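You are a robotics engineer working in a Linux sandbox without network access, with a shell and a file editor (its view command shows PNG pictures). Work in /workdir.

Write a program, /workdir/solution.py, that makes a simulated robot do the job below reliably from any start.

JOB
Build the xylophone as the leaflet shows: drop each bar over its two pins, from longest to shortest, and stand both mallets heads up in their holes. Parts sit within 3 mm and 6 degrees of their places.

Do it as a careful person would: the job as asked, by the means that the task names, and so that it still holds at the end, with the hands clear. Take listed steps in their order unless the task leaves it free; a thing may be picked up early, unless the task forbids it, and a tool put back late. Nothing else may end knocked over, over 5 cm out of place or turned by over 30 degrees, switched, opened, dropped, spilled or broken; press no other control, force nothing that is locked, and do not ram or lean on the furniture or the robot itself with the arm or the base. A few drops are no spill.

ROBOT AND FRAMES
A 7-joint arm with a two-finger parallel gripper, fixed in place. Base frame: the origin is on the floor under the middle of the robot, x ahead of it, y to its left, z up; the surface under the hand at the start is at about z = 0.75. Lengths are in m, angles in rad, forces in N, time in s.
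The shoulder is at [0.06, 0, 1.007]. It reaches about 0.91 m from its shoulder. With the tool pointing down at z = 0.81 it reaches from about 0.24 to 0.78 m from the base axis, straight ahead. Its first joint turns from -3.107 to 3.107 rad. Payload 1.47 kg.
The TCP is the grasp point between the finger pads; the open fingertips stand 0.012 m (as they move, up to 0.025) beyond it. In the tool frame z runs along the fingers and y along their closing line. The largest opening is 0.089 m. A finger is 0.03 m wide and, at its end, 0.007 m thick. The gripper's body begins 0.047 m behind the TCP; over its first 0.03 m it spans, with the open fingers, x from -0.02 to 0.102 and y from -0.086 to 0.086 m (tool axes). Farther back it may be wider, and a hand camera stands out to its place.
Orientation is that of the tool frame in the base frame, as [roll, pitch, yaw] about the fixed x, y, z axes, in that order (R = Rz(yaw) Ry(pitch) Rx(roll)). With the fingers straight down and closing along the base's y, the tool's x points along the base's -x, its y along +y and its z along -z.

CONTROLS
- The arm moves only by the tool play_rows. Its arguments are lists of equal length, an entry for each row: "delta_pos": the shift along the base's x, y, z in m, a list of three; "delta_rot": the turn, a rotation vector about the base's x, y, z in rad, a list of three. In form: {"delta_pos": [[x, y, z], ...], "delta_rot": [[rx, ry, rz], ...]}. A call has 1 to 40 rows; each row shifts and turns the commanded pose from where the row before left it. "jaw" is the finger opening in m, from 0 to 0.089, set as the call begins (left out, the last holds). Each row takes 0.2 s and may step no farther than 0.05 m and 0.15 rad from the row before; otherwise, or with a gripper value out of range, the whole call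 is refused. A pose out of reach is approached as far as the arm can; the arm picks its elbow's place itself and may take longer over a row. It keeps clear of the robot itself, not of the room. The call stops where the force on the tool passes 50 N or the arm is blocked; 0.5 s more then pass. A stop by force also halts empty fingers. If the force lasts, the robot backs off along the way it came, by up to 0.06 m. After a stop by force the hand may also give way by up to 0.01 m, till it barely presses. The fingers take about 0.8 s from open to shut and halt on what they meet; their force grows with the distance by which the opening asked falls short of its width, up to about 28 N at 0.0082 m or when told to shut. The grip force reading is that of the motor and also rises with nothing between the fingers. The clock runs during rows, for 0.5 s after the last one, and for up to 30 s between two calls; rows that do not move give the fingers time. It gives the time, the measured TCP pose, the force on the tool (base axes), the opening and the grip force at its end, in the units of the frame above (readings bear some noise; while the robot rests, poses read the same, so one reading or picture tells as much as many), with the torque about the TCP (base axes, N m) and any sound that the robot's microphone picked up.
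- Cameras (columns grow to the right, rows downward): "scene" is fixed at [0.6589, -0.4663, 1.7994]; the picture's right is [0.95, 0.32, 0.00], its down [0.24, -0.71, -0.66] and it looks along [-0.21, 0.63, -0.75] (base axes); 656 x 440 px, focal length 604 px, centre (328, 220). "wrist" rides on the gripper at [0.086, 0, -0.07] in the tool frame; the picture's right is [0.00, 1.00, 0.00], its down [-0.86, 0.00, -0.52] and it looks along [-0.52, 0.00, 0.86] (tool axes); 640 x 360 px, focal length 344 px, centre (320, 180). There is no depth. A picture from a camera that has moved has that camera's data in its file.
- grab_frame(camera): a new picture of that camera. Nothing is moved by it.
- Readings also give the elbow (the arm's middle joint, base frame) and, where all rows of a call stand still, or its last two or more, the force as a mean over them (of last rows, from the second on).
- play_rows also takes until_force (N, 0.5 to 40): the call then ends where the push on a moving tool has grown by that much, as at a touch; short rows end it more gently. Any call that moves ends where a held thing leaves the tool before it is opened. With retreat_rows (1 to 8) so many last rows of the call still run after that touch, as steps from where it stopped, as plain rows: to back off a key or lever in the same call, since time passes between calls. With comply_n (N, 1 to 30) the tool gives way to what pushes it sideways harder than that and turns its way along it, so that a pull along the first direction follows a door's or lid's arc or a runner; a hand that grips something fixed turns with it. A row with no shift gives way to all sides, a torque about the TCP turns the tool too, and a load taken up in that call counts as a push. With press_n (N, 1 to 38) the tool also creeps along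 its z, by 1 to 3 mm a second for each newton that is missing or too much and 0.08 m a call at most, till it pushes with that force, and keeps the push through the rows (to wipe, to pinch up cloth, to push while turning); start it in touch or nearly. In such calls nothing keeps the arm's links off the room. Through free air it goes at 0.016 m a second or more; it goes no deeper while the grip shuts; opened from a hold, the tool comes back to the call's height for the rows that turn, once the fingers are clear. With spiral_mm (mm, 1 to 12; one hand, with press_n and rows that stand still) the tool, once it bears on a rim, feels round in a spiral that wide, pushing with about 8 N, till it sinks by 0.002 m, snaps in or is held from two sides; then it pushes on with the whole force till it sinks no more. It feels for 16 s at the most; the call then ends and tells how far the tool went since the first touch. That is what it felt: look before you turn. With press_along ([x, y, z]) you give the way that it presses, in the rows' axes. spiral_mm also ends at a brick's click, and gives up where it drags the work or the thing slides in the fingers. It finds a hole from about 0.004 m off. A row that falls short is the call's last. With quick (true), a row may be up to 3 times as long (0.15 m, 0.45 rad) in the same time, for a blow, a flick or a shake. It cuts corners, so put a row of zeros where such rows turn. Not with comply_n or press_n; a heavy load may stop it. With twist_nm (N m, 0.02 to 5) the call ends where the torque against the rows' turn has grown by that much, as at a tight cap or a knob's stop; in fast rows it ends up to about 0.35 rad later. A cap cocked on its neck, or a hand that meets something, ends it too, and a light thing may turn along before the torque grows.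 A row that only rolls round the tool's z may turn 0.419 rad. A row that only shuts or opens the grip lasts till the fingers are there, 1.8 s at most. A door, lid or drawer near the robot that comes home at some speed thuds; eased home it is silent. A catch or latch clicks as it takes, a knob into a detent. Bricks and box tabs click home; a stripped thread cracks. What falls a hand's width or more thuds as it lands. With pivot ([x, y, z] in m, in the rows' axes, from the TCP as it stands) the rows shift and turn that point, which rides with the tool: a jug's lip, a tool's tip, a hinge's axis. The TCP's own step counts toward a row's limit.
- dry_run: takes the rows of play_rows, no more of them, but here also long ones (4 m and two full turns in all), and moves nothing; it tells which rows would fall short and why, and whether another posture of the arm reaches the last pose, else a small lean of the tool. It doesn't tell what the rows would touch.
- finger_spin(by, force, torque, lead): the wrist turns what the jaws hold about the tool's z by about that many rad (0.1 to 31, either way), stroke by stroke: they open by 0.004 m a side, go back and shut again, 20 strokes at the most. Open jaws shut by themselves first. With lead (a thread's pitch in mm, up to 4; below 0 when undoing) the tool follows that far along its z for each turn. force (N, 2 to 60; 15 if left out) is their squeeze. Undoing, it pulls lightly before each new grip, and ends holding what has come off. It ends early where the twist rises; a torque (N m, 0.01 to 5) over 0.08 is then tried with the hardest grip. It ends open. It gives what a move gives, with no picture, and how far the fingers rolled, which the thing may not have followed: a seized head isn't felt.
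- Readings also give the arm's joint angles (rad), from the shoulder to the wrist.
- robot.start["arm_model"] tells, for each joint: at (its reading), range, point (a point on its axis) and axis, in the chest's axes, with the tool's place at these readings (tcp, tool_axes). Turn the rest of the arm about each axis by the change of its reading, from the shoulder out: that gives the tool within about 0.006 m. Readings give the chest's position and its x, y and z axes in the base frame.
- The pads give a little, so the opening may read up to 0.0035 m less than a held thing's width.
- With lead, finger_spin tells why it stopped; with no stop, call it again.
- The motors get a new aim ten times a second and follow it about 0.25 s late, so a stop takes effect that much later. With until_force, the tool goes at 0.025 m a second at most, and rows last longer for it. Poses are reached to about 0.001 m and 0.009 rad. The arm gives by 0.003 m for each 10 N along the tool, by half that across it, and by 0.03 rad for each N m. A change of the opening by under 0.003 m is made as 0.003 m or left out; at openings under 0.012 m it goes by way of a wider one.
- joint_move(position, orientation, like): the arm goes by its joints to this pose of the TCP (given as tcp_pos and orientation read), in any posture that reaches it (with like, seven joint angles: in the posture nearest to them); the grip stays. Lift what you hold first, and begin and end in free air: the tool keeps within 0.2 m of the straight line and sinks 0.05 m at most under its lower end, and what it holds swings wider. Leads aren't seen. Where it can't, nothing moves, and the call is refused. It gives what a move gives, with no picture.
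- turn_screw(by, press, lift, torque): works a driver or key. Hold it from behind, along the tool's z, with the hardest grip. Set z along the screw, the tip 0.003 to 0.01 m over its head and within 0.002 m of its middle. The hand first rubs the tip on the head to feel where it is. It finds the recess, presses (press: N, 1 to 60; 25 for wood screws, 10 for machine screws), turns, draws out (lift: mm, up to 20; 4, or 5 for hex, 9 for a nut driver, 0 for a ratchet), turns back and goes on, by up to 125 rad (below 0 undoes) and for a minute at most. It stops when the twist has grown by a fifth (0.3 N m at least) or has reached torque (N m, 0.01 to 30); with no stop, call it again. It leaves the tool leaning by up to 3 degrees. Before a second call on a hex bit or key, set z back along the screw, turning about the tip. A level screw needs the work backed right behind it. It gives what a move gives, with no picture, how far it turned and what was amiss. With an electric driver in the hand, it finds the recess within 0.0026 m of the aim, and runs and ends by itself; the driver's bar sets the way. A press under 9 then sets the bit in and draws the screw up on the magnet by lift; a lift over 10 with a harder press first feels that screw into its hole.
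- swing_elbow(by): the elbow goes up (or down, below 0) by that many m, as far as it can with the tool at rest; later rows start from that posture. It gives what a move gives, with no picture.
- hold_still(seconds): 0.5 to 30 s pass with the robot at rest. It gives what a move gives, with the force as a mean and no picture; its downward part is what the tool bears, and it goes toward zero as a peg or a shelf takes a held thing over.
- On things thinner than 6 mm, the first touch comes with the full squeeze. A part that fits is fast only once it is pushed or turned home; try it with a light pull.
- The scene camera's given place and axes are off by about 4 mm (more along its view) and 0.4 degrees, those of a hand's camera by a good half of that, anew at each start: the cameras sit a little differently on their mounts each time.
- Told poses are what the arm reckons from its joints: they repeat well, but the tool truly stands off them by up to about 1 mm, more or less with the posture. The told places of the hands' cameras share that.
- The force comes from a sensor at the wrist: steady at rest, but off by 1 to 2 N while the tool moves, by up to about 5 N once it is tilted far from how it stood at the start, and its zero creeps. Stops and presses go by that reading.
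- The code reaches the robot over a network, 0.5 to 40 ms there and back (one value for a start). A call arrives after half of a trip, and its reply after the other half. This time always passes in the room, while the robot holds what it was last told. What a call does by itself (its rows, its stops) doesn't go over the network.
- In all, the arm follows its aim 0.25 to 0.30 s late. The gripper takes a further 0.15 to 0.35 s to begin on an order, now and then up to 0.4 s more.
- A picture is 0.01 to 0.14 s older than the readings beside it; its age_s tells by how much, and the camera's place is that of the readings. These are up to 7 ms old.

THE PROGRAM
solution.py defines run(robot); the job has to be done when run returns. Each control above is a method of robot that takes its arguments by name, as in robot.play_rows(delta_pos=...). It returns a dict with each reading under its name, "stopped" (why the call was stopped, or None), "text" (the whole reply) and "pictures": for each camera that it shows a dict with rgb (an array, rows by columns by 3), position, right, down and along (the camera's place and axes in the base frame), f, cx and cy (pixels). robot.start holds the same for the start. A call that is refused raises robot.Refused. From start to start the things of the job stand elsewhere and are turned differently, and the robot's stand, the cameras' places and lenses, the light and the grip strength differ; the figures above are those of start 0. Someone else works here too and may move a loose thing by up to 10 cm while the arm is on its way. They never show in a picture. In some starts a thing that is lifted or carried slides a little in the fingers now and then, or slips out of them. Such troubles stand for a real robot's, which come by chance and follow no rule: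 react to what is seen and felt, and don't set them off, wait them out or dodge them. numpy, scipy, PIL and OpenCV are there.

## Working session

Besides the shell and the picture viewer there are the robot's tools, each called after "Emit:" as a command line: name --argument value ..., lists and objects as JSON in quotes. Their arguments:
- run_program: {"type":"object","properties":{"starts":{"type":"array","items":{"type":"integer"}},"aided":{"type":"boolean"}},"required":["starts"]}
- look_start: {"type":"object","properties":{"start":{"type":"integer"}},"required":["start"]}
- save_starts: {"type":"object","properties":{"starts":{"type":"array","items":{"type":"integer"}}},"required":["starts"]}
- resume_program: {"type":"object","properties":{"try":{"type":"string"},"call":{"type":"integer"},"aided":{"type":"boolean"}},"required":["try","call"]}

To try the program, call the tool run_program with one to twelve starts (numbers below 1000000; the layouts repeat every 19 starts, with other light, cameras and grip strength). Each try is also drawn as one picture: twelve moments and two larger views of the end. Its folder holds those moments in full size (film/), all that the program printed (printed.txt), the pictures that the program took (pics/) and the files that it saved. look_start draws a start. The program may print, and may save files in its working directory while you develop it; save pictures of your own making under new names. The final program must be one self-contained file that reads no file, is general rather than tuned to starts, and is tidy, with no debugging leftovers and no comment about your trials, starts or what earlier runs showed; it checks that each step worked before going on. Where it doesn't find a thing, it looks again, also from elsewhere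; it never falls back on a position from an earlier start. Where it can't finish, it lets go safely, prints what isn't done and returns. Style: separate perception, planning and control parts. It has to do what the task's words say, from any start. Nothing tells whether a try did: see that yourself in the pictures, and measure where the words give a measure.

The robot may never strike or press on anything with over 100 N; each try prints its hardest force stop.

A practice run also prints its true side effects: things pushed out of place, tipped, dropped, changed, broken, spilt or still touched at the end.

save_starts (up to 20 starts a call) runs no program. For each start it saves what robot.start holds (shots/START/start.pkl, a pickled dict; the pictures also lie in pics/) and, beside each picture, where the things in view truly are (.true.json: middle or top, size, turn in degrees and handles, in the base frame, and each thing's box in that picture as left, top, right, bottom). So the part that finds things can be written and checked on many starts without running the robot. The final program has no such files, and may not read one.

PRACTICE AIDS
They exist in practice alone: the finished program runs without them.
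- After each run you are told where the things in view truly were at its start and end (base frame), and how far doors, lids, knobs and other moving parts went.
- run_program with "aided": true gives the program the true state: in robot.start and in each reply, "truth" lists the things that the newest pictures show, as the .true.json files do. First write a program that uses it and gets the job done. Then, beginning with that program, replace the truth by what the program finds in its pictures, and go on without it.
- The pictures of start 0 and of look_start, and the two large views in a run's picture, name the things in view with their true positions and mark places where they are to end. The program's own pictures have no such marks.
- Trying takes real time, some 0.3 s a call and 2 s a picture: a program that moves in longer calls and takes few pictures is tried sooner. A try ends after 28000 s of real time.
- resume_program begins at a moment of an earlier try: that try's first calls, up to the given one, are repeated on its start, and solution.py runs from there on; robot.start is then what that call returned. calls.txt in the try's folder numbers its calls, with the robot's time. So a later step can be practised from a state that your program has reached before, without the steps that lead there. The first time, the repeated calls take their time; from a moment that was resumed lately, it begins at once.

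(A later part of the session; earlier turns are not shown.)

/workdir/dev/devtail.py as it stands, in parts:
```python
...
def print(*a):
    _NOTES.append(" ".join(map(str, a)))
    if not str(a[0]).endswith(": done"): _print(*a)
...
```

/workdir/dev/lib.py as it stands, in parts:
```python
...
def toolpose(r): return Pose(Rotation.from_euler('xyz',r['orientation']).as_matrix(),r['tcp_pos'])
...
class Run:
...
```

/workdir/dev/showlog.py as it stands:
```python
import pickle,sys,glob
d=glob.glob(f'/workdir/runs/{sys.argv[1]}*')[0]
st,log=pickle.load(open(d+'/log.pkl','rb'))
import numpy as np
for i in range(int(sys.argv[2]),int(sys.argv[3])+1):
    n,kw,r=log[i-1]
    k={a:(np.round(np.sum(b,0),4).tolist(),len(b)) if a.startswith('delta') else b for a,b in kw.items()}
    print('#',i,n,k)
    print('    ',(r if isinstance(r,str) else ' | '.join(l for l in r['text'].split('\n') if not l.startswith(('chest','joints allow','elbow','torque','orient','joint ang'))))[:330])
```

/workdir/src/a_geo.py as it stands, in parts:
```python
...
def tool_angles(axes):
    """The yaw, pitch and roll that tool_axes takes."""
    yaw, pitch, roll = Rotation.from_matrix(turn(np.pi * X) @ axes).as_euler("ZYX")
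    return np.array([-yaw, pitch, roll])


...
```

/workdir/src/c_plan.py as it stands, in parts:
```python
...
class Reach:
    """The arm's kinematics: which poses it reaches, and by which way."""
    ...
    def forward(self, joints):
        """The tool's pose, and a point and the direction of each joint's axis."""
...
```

```bash
cd /workdir && python3 dev/showlog.py 011_start2 287 293; sed -n 286,293p runs/011_start2/calls.txt | cut -c1-200; ls runs/011_start2/pics | sed -n 74,86p; python3 - <<'E'
exec(open('/workdir/dev/lib.py').read())
r=Run('011_start2'); print([os.path.basename(r.files[p-1]) for p in (74,75,76,78,80,81)])
ims=[cv2.imread(r.files[p-1]) for p in (74,75,76,78,80,81)]
top=np.hstack(ims[:2]); z=[cv2.resize(im[260:360,240:400],None,fx=2,fy=2,interpolation=cv2.INTER_CUBIC) for im in ims[2:]]
cv2.imwrite('/tmp/m.png',np.vstack([top,np.hstack(z)]))
E
```

```text
# 287 play_rows {'delta_pos': ([0.0, 0.0, 0.0103], 2), 'delta_rot': ([0.0, 0.0, 0.0], 2)}
     time_s: 407.3 | tcp_pos: [0.4113, 0.1561, 0.9057] | contact_force: [-0.4, 0.3, -0.8] | grip_width: 0.0099 | grasp_force: 27.6
# 288 play_rows {'delta_pos': ([-0.0007, 0.0007, 0.0017], 1), 'delta_rot': ([0.0053, 0.001, -0.0028], 1)}
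     time_s: 408.7 | tcp_pos: [0.4103, 0.1568, 0.9075] | contact_force: [-0.1, 0.6, -0.8] | grip_width: 0.0099 | grasp_force: 27.3
# 289 hold_still {'seconds': 0.5}
     time_s: 409.8 | tcp_pos: [0.4104, 0.157, 0.9076] | contact_force: [-0.1, 0.8, -1.0] | mean force: [-0.12, 0.52, -0.72] | grip_width: 0.0099 | grasp_force: 28.2
# 290 grab_frame {'camera': 'wrist'}
     taken
# 291 play_rows {'delta_pos': ([-0.0006, -0.0, -0.0521], 35), 'delta_rot': ([-0.0, -0.0003, 0.0012], 35), 'until_force': 3.5}
     time_s: 417.4 | tcp_pos: [0.4099, 0.157, 0.8596] | contact_force: [0.1, 0.6, -0.2] | grip_width: 0.0099 | grasp_force: 27.5 | stopped in row 35: the force on the tool changed by as much as was asked; the commanded pose now lies on the row's line, as far along as the tool got
# 292 play_rows {'delta_pos': ([0, 0, 0], 1), 'delta_rot': ([0, 0, 0], 1), 'jaw': 0.029900000000000003}
     time_s: 418.8 | tcp_pos: [0.4099, 0.157, 0.8596] | contact_force: [-0.1, 0.5, -0.3] | mean force: [-0.05, 0.46, -0.32] | grip_width: 0.0296 | grasp_force: 0.1
# 293 play_rows {'delta_pos': ([-0.0385, 0.0303, 0.05], 5), 'delta_rot': ([0.0, 0.0, 0.0], 5)}
     time_s: 420.3 | tcp_pos: [0.3709, 0.1878, 0.9105] | contact_force: [-0.5, 0.4, -0.2] | grip_width: 0.0296 | grasp_force: 0.0
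286 406.4 s grab_frame
287 407.3 s play_rows
288 408.7 s play_rows
289 409.8 s hold_still
290 409.8 s grab_frame
291 417.4 s play_rows
292 418.8 s play_rows
293 420.3 s play_rows
137_wrist.png
140_wrist.json
140_wrist.png
143_wrist.json
143_wrist.png
147_wrist.json
147_wrist.png
150_wrist.json
150_wrist.png
158_wrist.json
158_wrist.png
162_wrist.json
162_wrist.png
['300_wrist.png', '303_wrist.png', '306_wrist.png', '315_wrist.png', '324_wrist.png', '328_wrist.png']
```

View /tmp/m.png

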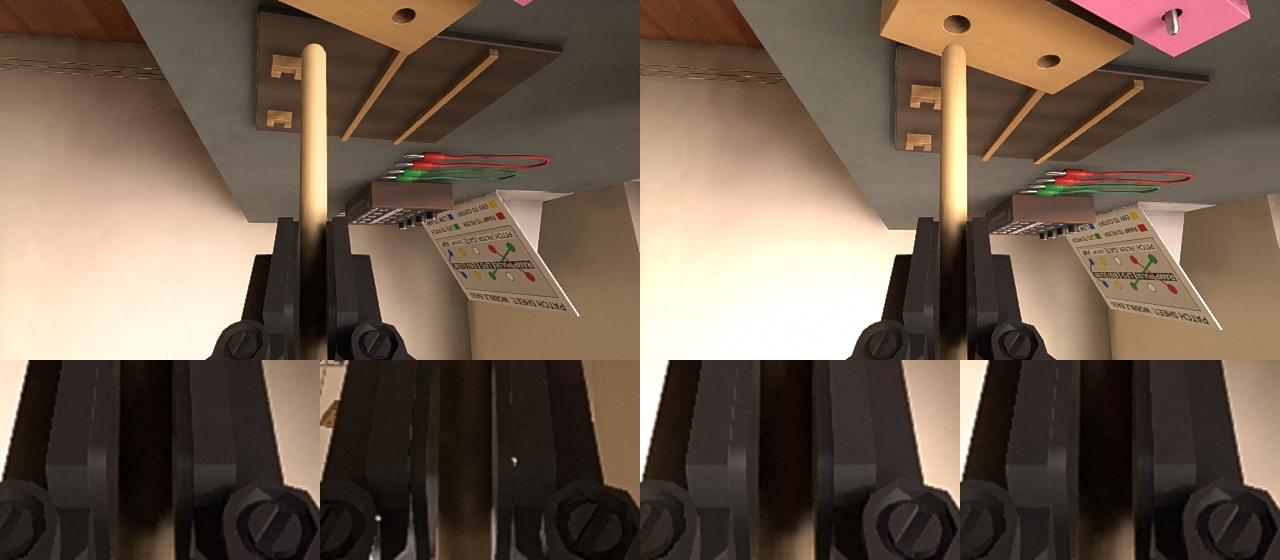

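```bash
cd /workdir && python3 - <<'E'
exec(open('/workdir/dev/lib.py').read())
r=Run('011_start2')
z=[cv2.resize(cv2.imread(r.files[p-1])[0:90,270:360],None,fx=4,fy=4,interpolation=cv2.INTER_CUBIC) for p in (75,76,77,78,79,80,81,82)]
cv2.imwrite('/tmp/m.png',np.vstack([np.hstack(z[:4]),np.hstack(z[4:])]))
E
cat > solution.py <<'E'
import numpy as np
def run(robot):
    r=robot.hold_still(seconds=0.5)
    ref=np.array([0.4099,0.157,0.8596])   # bottom of socket
    rim=ref[2]+0.036
    def to(p,n,**k):
        nonlocal r
        d=(np.array(p)-r['tcp_pos'])/n
        r=robot.play_rows(delta_pos=[d.tolist()]*n,delta_rot=[[0,0,0]]*n,**k)
    along=np.array([-.786,.618,0]); across=np.array([.618,.786,0])
    for name,way in (('along',along),('across',across),('-along',-along)):
      for off in (0.0015,0.0025,0.004):
        to(np.r_[ref[:2],rim+0.006]+off*way,3)
        p0=np.array(r['tcp_pos'])
        to(np.r_[p0[:2],rim-0.012],12,until_force=10)
        print(name,off,'start',np.round((p0-ref)[:2]*1e3,1),'depth',round((rim-r['tcp_pos'][2])*1e3,1),r['contact_force'],bool(r['stopped']))
        if r['stopped']:
            t=r['time_s']
            r=robot.play_rows(delta_pos=[[0,0,0]]*5,delta_rot=[[0,0,0]]*5,press_n=8,press_along=[0,0,-1],spiral_mm=4)
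            print('    spiral',round(r['time_s']-t,1),np.round((np.array(r['tcp_pos'])-ref)*1e3,1),r['contact_force'],r['text'].split('\n')[-1][:250])
        to(np.r_[r['tcp_pos'][:2],rim+0.008],5)
      robot.grab_frame(camera='wrist')
E
```

```text
(no output)
```

View /tmp/m.png

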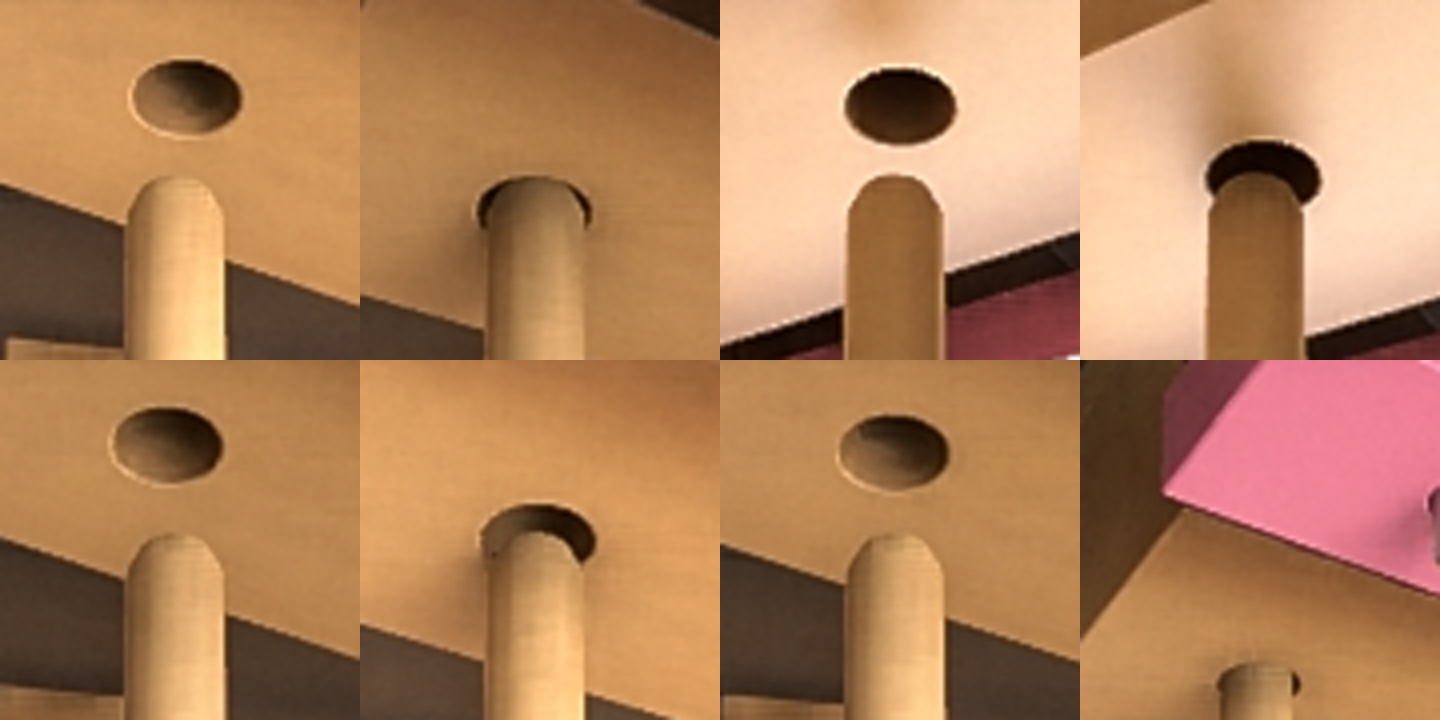

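Emit:
resume_program --try "011_start2" --call 290

```text
start 2: the program ran to its end; ended at 540 s after 36 calls; force stops 0; side effects: mallet is still touched; picture: runs/012_start2/film.png
truly, at the start (base frame, m): xylophone frame middle [0.381, 0.32, 0.782], turned -68.0 degrees; red bar middle [0.171, 0.534, 0.771], turned -45.0 degrees; orange bar middle [0.614, 0.115, 0.771], turned -48.0 degrees; yellow bar middle [0.096, 0.608, 0.771], turned -45.0 degrees; green bar middle [0.729, 0.04, 0.767], turned -26.0 degrees; teal bar middle [0.208, 0.496, 0.771], turned -45.0 degrees; blue bar middle [0.579, 0.155, 0.771], turned -48.0 degrees; purple bar middle [0.133, 0.571, 0.771], turned -45.0 degrees; pink bar middle [0.649, 0.075, 0.771], turned -48.0 degrees; mallet middle [0.063, 0.468, 0.774], turned 45.0 degrees; mallet middle [0.538, 0.016, 0.774], turned 42.0 degrees; bar board middle [0.132, 0.532, 0.762], turned -45.0 degrees; orange t-shirt middle [0.329, 0.71, 0.784], its own corners (two of the hem, then the upper outer ends) [[0.382, 0.769, 0.751], [0.341, 0.71, 0.751], [0.225, 0.739, 0.751], [0.411, 0.704, 0.751]], the middle of its top edge [0.264, 0.661, 0.76], 17% lying open; xylophone leaflet middle [0.686, 0.501, 0.883], turned -35.0 degrees
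truly, at the end (base frame, m): xylophone frame middle [0.382, 0.32, 0.782], turned -68.0 degrees; red bar middle [0.321, 0.469, 0.801], turned -68.0 degrees; orange bar middle [0.337, 0.431, 0.801], turned -67.0 degrees; yellow bar middle [0.352, 0.395, 0.801], turned -67.0 degrees; green bar middle [0.367, 0.357, 0.801], turned -68.0 degrees; teal bar middle [0.383, 0.32, 0.801], turned -68.0 degrees; blue bar middle [0.398, 0.283, 0.801], turned -68.0 degrees; purple bar middle [0.413, 0.246, 0.801], turned -68.0 degrees; pink bar middle [0.428, 0.21, 0.801], turned -68.0 degrees; mallet middle [0.063, 0.468, 0.774], turned 45.0 degrees; mallet middle [0.421, 0.145, 0.894], turned 153.0 degrees; bar board middle [0.61, 0.076, 0.762], turned -48.0 degrees; xylophone leaflet middle [0.686, 0.501, 0.883], turned -35.0 degrees; red plug middle [0.815, 0.05, 0.757], turned 135.0 degrees
along 0.0015 start [-0.5  0.7] depth 12.0 [-0.3, 0.5, -0.5] False
along 0.0025 start [-1.9  1. ] depth 12.1 [0.2, 0.3, -0.5] False
along 0.004 start [-2.7  2.4] depth 12.7 [-0.1, 0.1, -0.5] False
across 0.0015 start [0.4 1. ] depth 0.2 [-0.5, 0.3, 0.7] True
    spiral 11.1 [-0.6  6.1 16.3] [0.3, -0.2, -0.4] stopped in row 5: it sank and bears again, or is held from two sides; the commanded pose is now the measured one
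across 0.0025 start [2.2 2.1] depth 1.2 [0.0, 0.6, -0.7] True
    spiral 17.2 [ 5.9  2.  33.6] [-0.2, 2.6, 5.0] chest axes: [[1.0, 0.0, 0.0001], [0.0, 1.0, 0.0], [-0.0001, 0.0, 1.0]]
across 0.004 start [2.9 2.9] depth 12.5 [0.5, 1.0, -0.9] False
-along 0.0015 start [ 0.9 -1. ] depth 2.3 [-0.3, 0.5, 0.1] True
    spiral 17.2 [ 1.9  0.1 32.2] [-0.1, 1.5, 7.6] chest axes: [[1.0, 0.0, 0.0001], [0.0, 1.0, 0.0], [-0.0001, 0.0, 1.0]]
-along 0.0025 start [ 2.3 -1.4] depth 4.1 [-0.8, 0.8, 1.3] True
    spiral 17.2 [ 3.1 -0.8 30.7] [-1.4, 0.9, 7.2] chest axes: [[1.0, 0.0, 0.0001], [0.0, 1.0, 0.0], [-0.0001, 0.0, 1.0]]
-along 0.004 start [ 2.5 -3.2] depth 5.3 [-0.3, 0.6, 0.2] True
    spiral 17.2 [ 2.9 -2.5 29.3] [1.2, 1.5, 6.7] chest axes: [[1.0, 0.0, 0.0001], [0.0, 1.0, 0.0], [-0.0001, 0.0, 1.0]]
```

```bash
cd /workdir; for s in 1 3; do tail -32 runs/011_start$s/notes.txt | cut -c1-150; done; grep -n -B6 "shifted too far" runs/011_start1/notes.txt | cut -c1-150; grep -B8 "doesn't stand" runs/011_start3/notes.txt | cut -c1-170; grep " place \[" runs/011_start3/notes.txt | tail -8; python3 - <<'E'
exec(open('/workdir/dev/lib.py').read())
r=Run('011_start3'); R=Reach(r.start)
for i in (298,300,301):
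    n,kw,x=r.log[i]
    if 'joint angles' in x:
        p=R.forward(np.array(x['joint angles']))[1]; print(i+1,x['joint angles'],np.linalg.norm(p[5]-p[1]),x['tcp_pos'],np.degrees(tool_angles(toolpose(x).R)))
print(R.range)
E
```

```text
   #647/p187 measure mallet [0.1916, 0.3416, 0.7615] 1.0500 [0.1304 0.4025 0.7551 yaw 135.0 pitch -2.4 roll 0.0]
   #653/p189 measure mallet [0.1904, 0.3425, 0.7586] 0.9700 [0.1304 0.4029 0.7553 yaw 135.0 pitch -2.2 roll 0.0]
   #653/p189 grasp mallet [0.1304 0.4029 0.7553 yaw 135.0 pitch -2.2 roll 0.0] [134.9837, 32.1519, -0.0] 0.0260 [0.1998, 0.3335, 0.7796]
   #656/p190 pre mm[-0.8, -0.1, -0.0] deg[-0.0, -0.0, -0.1] all=1.00 head=1.00 shaft=1.00
   #658/p190 touched [-0.0, -0.0001, 0.0002]
   #660/p190 gripped 0.0099 mm[-0.0, 0.1, 0.0] deg[0.3, -0.0, 0.0]
   #661/p190 place [-46.4108, -55.7219, 0.0082]
   #665/p191 held mm[0.8, -0.1, 0.1] deg[-0.0, -0.0, 0.1] all=0.96 shaft=0.95 tip=1.00
   #665/p191 track mm[0.3, -0.3, 0.1] deg[-0.0, 0.0, -0.1] all=0.83 pin=0.96
   #665/p191 place [-46.5507, -55.7624, -0.0938]
   #668/p192 held mm[-0.3, 0.1, -0.1] deg[0.0, -0.0, -0.0] all=1.00 shaft=1.00 tip=1.00
   #668/p192 track mm[0.3, -0.0, -0.3] deg[0.0, 0.0, 0.1] all=0.86 block=1.00 pin=0.73
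   #669/p192 lowered [0.0005, 0.0004, 0.0002] [0.6, -0.2, 1.0]
   #673/p193 track mm[-0.6, -0.1, -0.2] deg[0.0, 0.0, 0.0] all=0.97 block=1.00 pin=0.89
   #674/p193 in place mallet mm[-0.2, 0.0, 0.1] deg[0.0, 0.3, 0.1] all=0.97 head=1.00 shaft=0.96
mallet 2: done
   #701/p205 elbow 0.0530 0.0000
   #705/p206 track mm[-0.2, 0.5, 0.1] deg[0.0, 0.0, 0.2] all=0.96 block=1.00 felt=1.00 pin=0.91 socket=1.00
   #705/p206 in place red bar mm[0.0, 0.0, 0.0] deg[-0.0, 0.0, 0.0] all=0.00
   #705/p206 in place orange bar mm[0.7, -0.0, -0.1] deg[-0.3, 0.2, -1.3] all=1.00 end=1.00 hole=1.00 side=1.00
   #705/p206 in place yellow bar mm[0.6, 0.7, 0.2] deg[0.2, -0.1, -0.4] all=1.00 end=1.00 hole=1.00 side=1.00
   #705/p206 in place green bar mm[1.2, 0.4, -0.6] deg[-0.1, 1.1, -0.2] all=0.99 end=1.00 hole=0.95 side=1.00
   #705/p206 in place teal bar mm[0.4, -0.8, 0.1] deg[-0.3, -0.1, -0.3] all=0.99 end=1.00 hole=0.97 side=1.00
   #705/p206 in place blue bar mm[0.6, -0.3, -0.2] deg[-0.3, 0.6, -0.7] all=1.00 end=1.00 hole=1.00 side=1.00
   #705/p206 in place purple bar mm[0.5, 0.1, -0.3] deg[-0.3, 0.4, 0.0] all=0.99 end=1.00 hole=1.00 side=0.99
   #705/p206 in place pink bar mm[0.6, 0.7, 0.0] deg[-0.3, -0.2, -0.1] all=1.00 end=1.00 hole=1.00 side=1.00
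   #705/p206 in place mallet mm[0.2, 0.1, 0.0] deg[-0.0, 0.1, -0.2] all=0.97 head=1.00 shaft=0.96
   #705/p206 in place mallet mm[-0.1, -0.1, 0.0] deg[0.0, 0.1, -0.1] all=0.97 head=0.92 shaft=0.99
   #708/p207 track mm[0.2, 0.1, -0.1] deg[0.0, 0.0, -0.1] all=0.81 block=1.00 felt=0.78 pin=0.83 plate=0.63
   #708/p207 in place red bar mm[-0.1, 1.0, 0.1] deg[0.1, 0.1, 0.5] all=1.00 end=1.00 hole=1.00 side=1.00
looking it over: done
The xylophone is built.
   #674/p199 elbow 0.0617 0.0000
   #680/p201 elbow 0.0020 0.1503
mallet 2: the frame isn't to be seen
   #703/p210 elbow -0.0797 0.0000
   #708/p211 elbow -0.0039 0.0000
   #746/p229 elbow 0.0600 0.0000
   #752/p231 elbow 0.0019 0.1503
mallet 2: the frame isn't to be seen
   #770/p238 elbow -0.0810 0.0000
   #775/p239 elbow -0.0037 0.0000
   #813/p257 elbow 0.0607 0.0000
   #819/p259 elbow 0.0023 0.1503
   #830/p263 track mm[0.4, -0.2, 0.1] deg[-0.0, -0.0, -0.0] all=0.85 block=0.97 felt=0.72 pin=0.86 plate=0.81 socket=0.75
   #830/p263 in place mallet mm[-2.3, -0.1, 0.2] deg[-0.0, 1.2, 1.3] all=1.00 head=1.00 shaft=1.00
mallet 2: done
   #831/p263 elbow 0.1230 0.0000
   #844/p268 elbow -0.0067 0.0000
   #878/p284 elbow 0.0542 0.0000
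   #884/p286 elbow 0.0014 0.1503
   #895/p290 track mm[0.9, -0.1, 0.2] deg[-0.0, -0.0, -0.1] all=0.85 block=1.00 felt=0.70 pin=0.84 plate=0.79
   #895/p290 in place red bar mm[-0.1, -0.4, 0.3] deg[0.4, -0.2, -0.1] all=1.00 end=1.00 hole=1.00 side=1.00
   #895/p290 in place orange bar mm[-0.5, -0.4, 0.4] deg[0.2, -0.1, -1.0] all=0.98 end=1.00 hole=0.95 side=0.98
   #895/p290 in place yellow bar mm[0.0, -0.7, 0.4] deg[-0.1, -0.2, 0.2] all=0.99 end=1.00 hole=0.97 side=0.99
   #895/p290 in place green bar mm[-0.6, -0.0, -0.2] deg[0.1, -0.1, 0.5] all=0.98 end=0.94 hole=0.97 side=1.00
   #895/p290 in place teal bar mm[-0.3, -0.1, 0.6] deg[0.0, -0.4, -0.3] all=1.00 end=1.00 hole=1.00 side=1.00
   #895/p290 in place blue bar mm[-1.0, -0.9, -0.7] deg[-0.5, 0.1, -0.3] all=0.97 end=0.83 hole=0.97 side=1.00
   #895/p290 in place purple bar mm[-0.1, -1.2, 0.0] deg[0.0, -0.2, -0.1] all=0.96 end=1.00 hole=0.95 side=0.95
   #895/p290 in place pink bar mm[0.1, -0.4, -0.0] deg[-0.1, -0.0, -0.1] all=1.00 end=1.00 hole=1.00 side=1.00
   #895/p290 in place mallet mm[1.2, 0.1, 0.2] deg[0.0, 0.3, 0.2] all=0.99 head=1.00 shaft=0.99
   #895/p290 in place mallet mm[-2.3, -0.0, 0.3] deg[0.0, 1.2, 1.3] all=1.00 head=1.00 shaft=1.00
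looking it over: done
The xylophone is built.
209-   #599/p175 elbow 0.0312 0.0000
210-   #606/p177 measure mallet [0.308, 0.2297, 0.7584] 0.9700 [0.3687 0.1699 0.7561 yaw -44.7 pitch -1.9 roll -0.0]
211-   #606/p177 grasp mallet [0.3687 0.1699 0.7561 yaw -44.7 pitch -1.9 roll -0.0] [-44.705, 38.2477, -0.0] 0.0260 [0.2899, 0.2479, 0.7794]
212-   #609/p178 pre mm[-0.3, -0.4, -0.0] deg[0.0, -0.1, 0.0] all=1.00 head=1.00 shaft=1.00
213-   #612/p178 gripped 0.0099 mm[-0.0, 0.4, 0.0] deg[0.2, -0.0, 0.1]
214-   #613/p178 place [113.6236, -49.9101, -0.0028]
215:mallet 2: it has shifted too far in the fingers
   #615/p176 track mm[0.1, -0.1, 0.1] deg[-0.0, -0.0, -0.0] all=1.00 block=1.00
   #616/p176 lowered [-0.0004, -0.0001, 0.0101] [1.0, -0.5, 0.3]
   #617/p176 place [-152.5196, -60.0283, 0.0451]
   #620/p177 held mm[0.7, 0.6, -0.3] deg[-0.0, -0.1, 0.5] all=0.90 shaft=0.88 tip=1.00
   #620/p177 track mm[0.0, 0.0, -0.1] deg[0.0, 0.0, -0.0] all=1.00 block=1.00
   #621/p177 lowered [-0.0007, -0.0003, 0.0047] [0.5, -0.5, -1.0]
   #625/p178 track mm[-0.3, 0.2, -0.2] deg[-0.0, 0.0, -0.0] all=0.92 block=1.00 pin=0.80 socket=1.00
   #626/p178 in place mallet mm[0.4, -0.6, -0.3] deg[-0.0, 2.0, 1.9] all=1.00 head=1.00 shaft=1.00
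mallet 2: it doesn't stand in its hole
   #405/p109 place [-152.6775, -55.6681, -0.0765]
   #583/p168 place [-152.5734, -55.5983, -0.0113]
   #588/p169 place [-151.9505, -59.3026, 0.619]
   #595/p171 place [-152.3858, -59.3486, 0.1114]
   #600/p172 place [-152.4085, -59.5241, 0.1083]
   #605/p173 place [-152.5247, -59.648, -0.0085]
   #612/p175 place [-152.6013, -59.8512, -0.0696]
   #617/p176 place [-152.5196, -60.0283, 0.0451]
299 [1.349, 0.415, -0.037, 1.709, 0.89, 0.967, 1.377] 0.5157006581402397 [0.0957, 0.6291, 0.9464] [-32.3148 -41.5967   0.4923]
302 [1.223, 1.037, 0.131, 0.365, 0.597, 2.014, 1.312] 0.6486784707759548 [0.0924, 0.6174, 1.0491] [ 10.7143 -41.5967   0.435 ]
[[-3.0543  3.0543]
 [-2.0246  2.0595]
 [-3.0543  3.0543]
 [-0.0524  3.1591]
 [-3.0543  3.0543]
 [-1.6581  3.1067]
 [-3.0543  3.0543]]
```

```bash
cd /workdir && awk '/#57[0-9]/{f=1} f' runs/011_start3/notes.txt | head -42 | cut -c1-150; python3 - <<'E'
exec(open('/workdir/dev/lib.py').read())
r=Run('011_start3')
z=[cv2.imread(r.files[p-1])[0:360,220:420] for p in (110,169,170,171,172,173,174,175,176,177,178)]+[cv2.imread(Run('011_start1').files[178])[0:360,220:420]]
cv2.imwrite('/tmp/m.png',cv2.resize(np.vstack([np.hstack(z[:6]),np.hstack(z[6:])]),None,fx=1.4,fy=1.4,interpolation=cv2.INTER_CUBIC))
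E
```

```text
   #572/p166 elbow 0.1451 0.1501
   #576/p167 measure mallet [-0.1307, 0.4158, 0.7603] 0.9700 [-0.1297 0.5011 0.7551 yaw 89.6 pitch -2.5 roll 0.0]
   #576/p167 grasp mallet [-0.1297 0.5011 0.7551 yaw 89.6 pitch -2.5 roll 0.0] [89.6305, 31.924, 0.0] 0.0260 [-0.1303, 0.4128, 0.7797]
   #579/p168 pre mm[0.4, -0.5, 0.2] deg[0.0, 0.1, 0.0] all=1.00 head=1.00 shaft=1.00 tip=1.00
   #582/p168 gripped 0.0099 mm[-0.0, 0.3, 0.0] deg[0.2, -0.0, 0.0]
   #583/p168 place [-152.5734, -55.5983, -0.0113]
   #584/p168 elbow 0.1030 0.1502
   #588/p169 held mm[3.7, -1.2, 5.4] deg[0.0, -3.7, -0.3] all=0.92 shaft=0.90 tip=1.00
   #588/p169 track mm[0.1, 0.5, -0.2] deg[-0.0, 0.0, 0.1] all=0.50 block=1.00
   #588/p169 place [-151.9505, -59.3026, 0.619]
   #591/p170 held mm[0.1, -0.2, 0.0] deg[0.0, -0.0, -0.0] all=0.98 shaft=0.98 tip=1.00
   #591/p170 track mm[-0.0, 0.4, -0.0] deg[-0.0, 0.0, 0.0] all=1.00 block=1.00
   #592/p170 lowered [-0.0008, 0.0003, 0.0337] [1.0, -0.2, 0.6]
   #594/p171 held mm[-0.3, 0.6, -0.0] deg[-0.0, -0.0, 0.3] all=0.98 shaft=0.98 tip=1.00
   #595/p171 place [-152.3858, -59.3486, 0.1114]
   #598/p172 held mm[0.3, -0.1, -0.5] deg[-0.0, -0.2, -0.0] all=0.94 shaft=0.93 tip=1.00
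   #598/p172 track mm[0.2, 0.1, 0.2] deg[-0.0, -0.0, -0.0] all=1.00 block=1.00
   #599/p172 lowered [0.0004, -0.0004, 0.0121] [0.3, 0.0, -1.4]
   #600/p172 place [-152.4085, -59.5241, 0.1083]
   #603/p173 held mm[0.2, 0.2, -0.4] deg[-0.0, -0.1, 0.1] all=0.94 shaft=0.93 tip=1.00
   #603/p173 track mm[-0.2, 0.0, -0.2] deg[0.0, 0.0, -0.0] all=1.00 block=1.00
   #604/p173 lowered [-0.0011, -0.0004, 0.0067] [0.8, -0.1, 0.3]
   #605/p173 place [-152.5247, -59.648, -0.0085]
   #608/p174 held mm[-0.2, -0.1, -0.3] deg[-0.0, -0.1, -0.1] all=0.96 shaft=0.95 tip=1.00
   #608/p174 track mm[0.1, 0.1, 0.1] deg[-0.0, -0.0, -0.0] all=1.00 block=1.00
   #609/p174 lowered [0.0003, 0.0006, 0.0352] [0.9, -0.3, 0.5]
   #611/p175 held mm[0.4, 0.4, -0.2] deg[0.0, -0.1, 0.1] all=0.96 shaft=0.95 tip=1.00
   #612/p175 place [-152.6013, -59.8512, -0.0696]
   #615/p176 held mm[-0.1, -0.2, -0.6] deg[0.0, -0.2, -0.1] all=0.91 shaft=0.89 tip=1.00
   #615/p176 track mm[0.1, -0.1, 0.1] deg[-0.0, -0.0, -0.0] all=1.00 block=1.00
   #616/p176 lowered [-0.0004, -0.0001, 0.0101] [1.0, -0.5, 0.3]
   #617/p176 place [-152.5196, -60.0283, 0.0451]
   #620/p177 held mm[0.7, 0.6, -0.3] deg[-0.0, -0.1, 0.5] all=0.90 shaft=0.88 tip=1.00
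   #620/p177 track mm[0.0, 0.0, -0.1] deg[0.0, 0.0, -0.0] all=1.00 block=1.00
   #621/p177 lowered [-0.0007, -0.0003, 0.0047] [0.5, -0.5, -1.0]
   #625/p178 track mm[-0.3, 0.2, -0.2] deg[-0.0, 0.0, -0.0] all=0.92 block=1.00 pin=0.80 socket=1.00
   #626/p178 in place mallet mm[0.4, -0.6, -0.3] deg[-0.0, 2.0, 1.9] all=1.00 head=1.00 shaft=1.00
mallet 2: it doesn't stand in its hole
   #631/p180 elbow 0.1213 0.0000
   #636/p181 elbow -0.0046 0.0000
   #674/p199 elbow 0.0617 0.0000
   #680/p201 elbow 0.0020 0.1503
```

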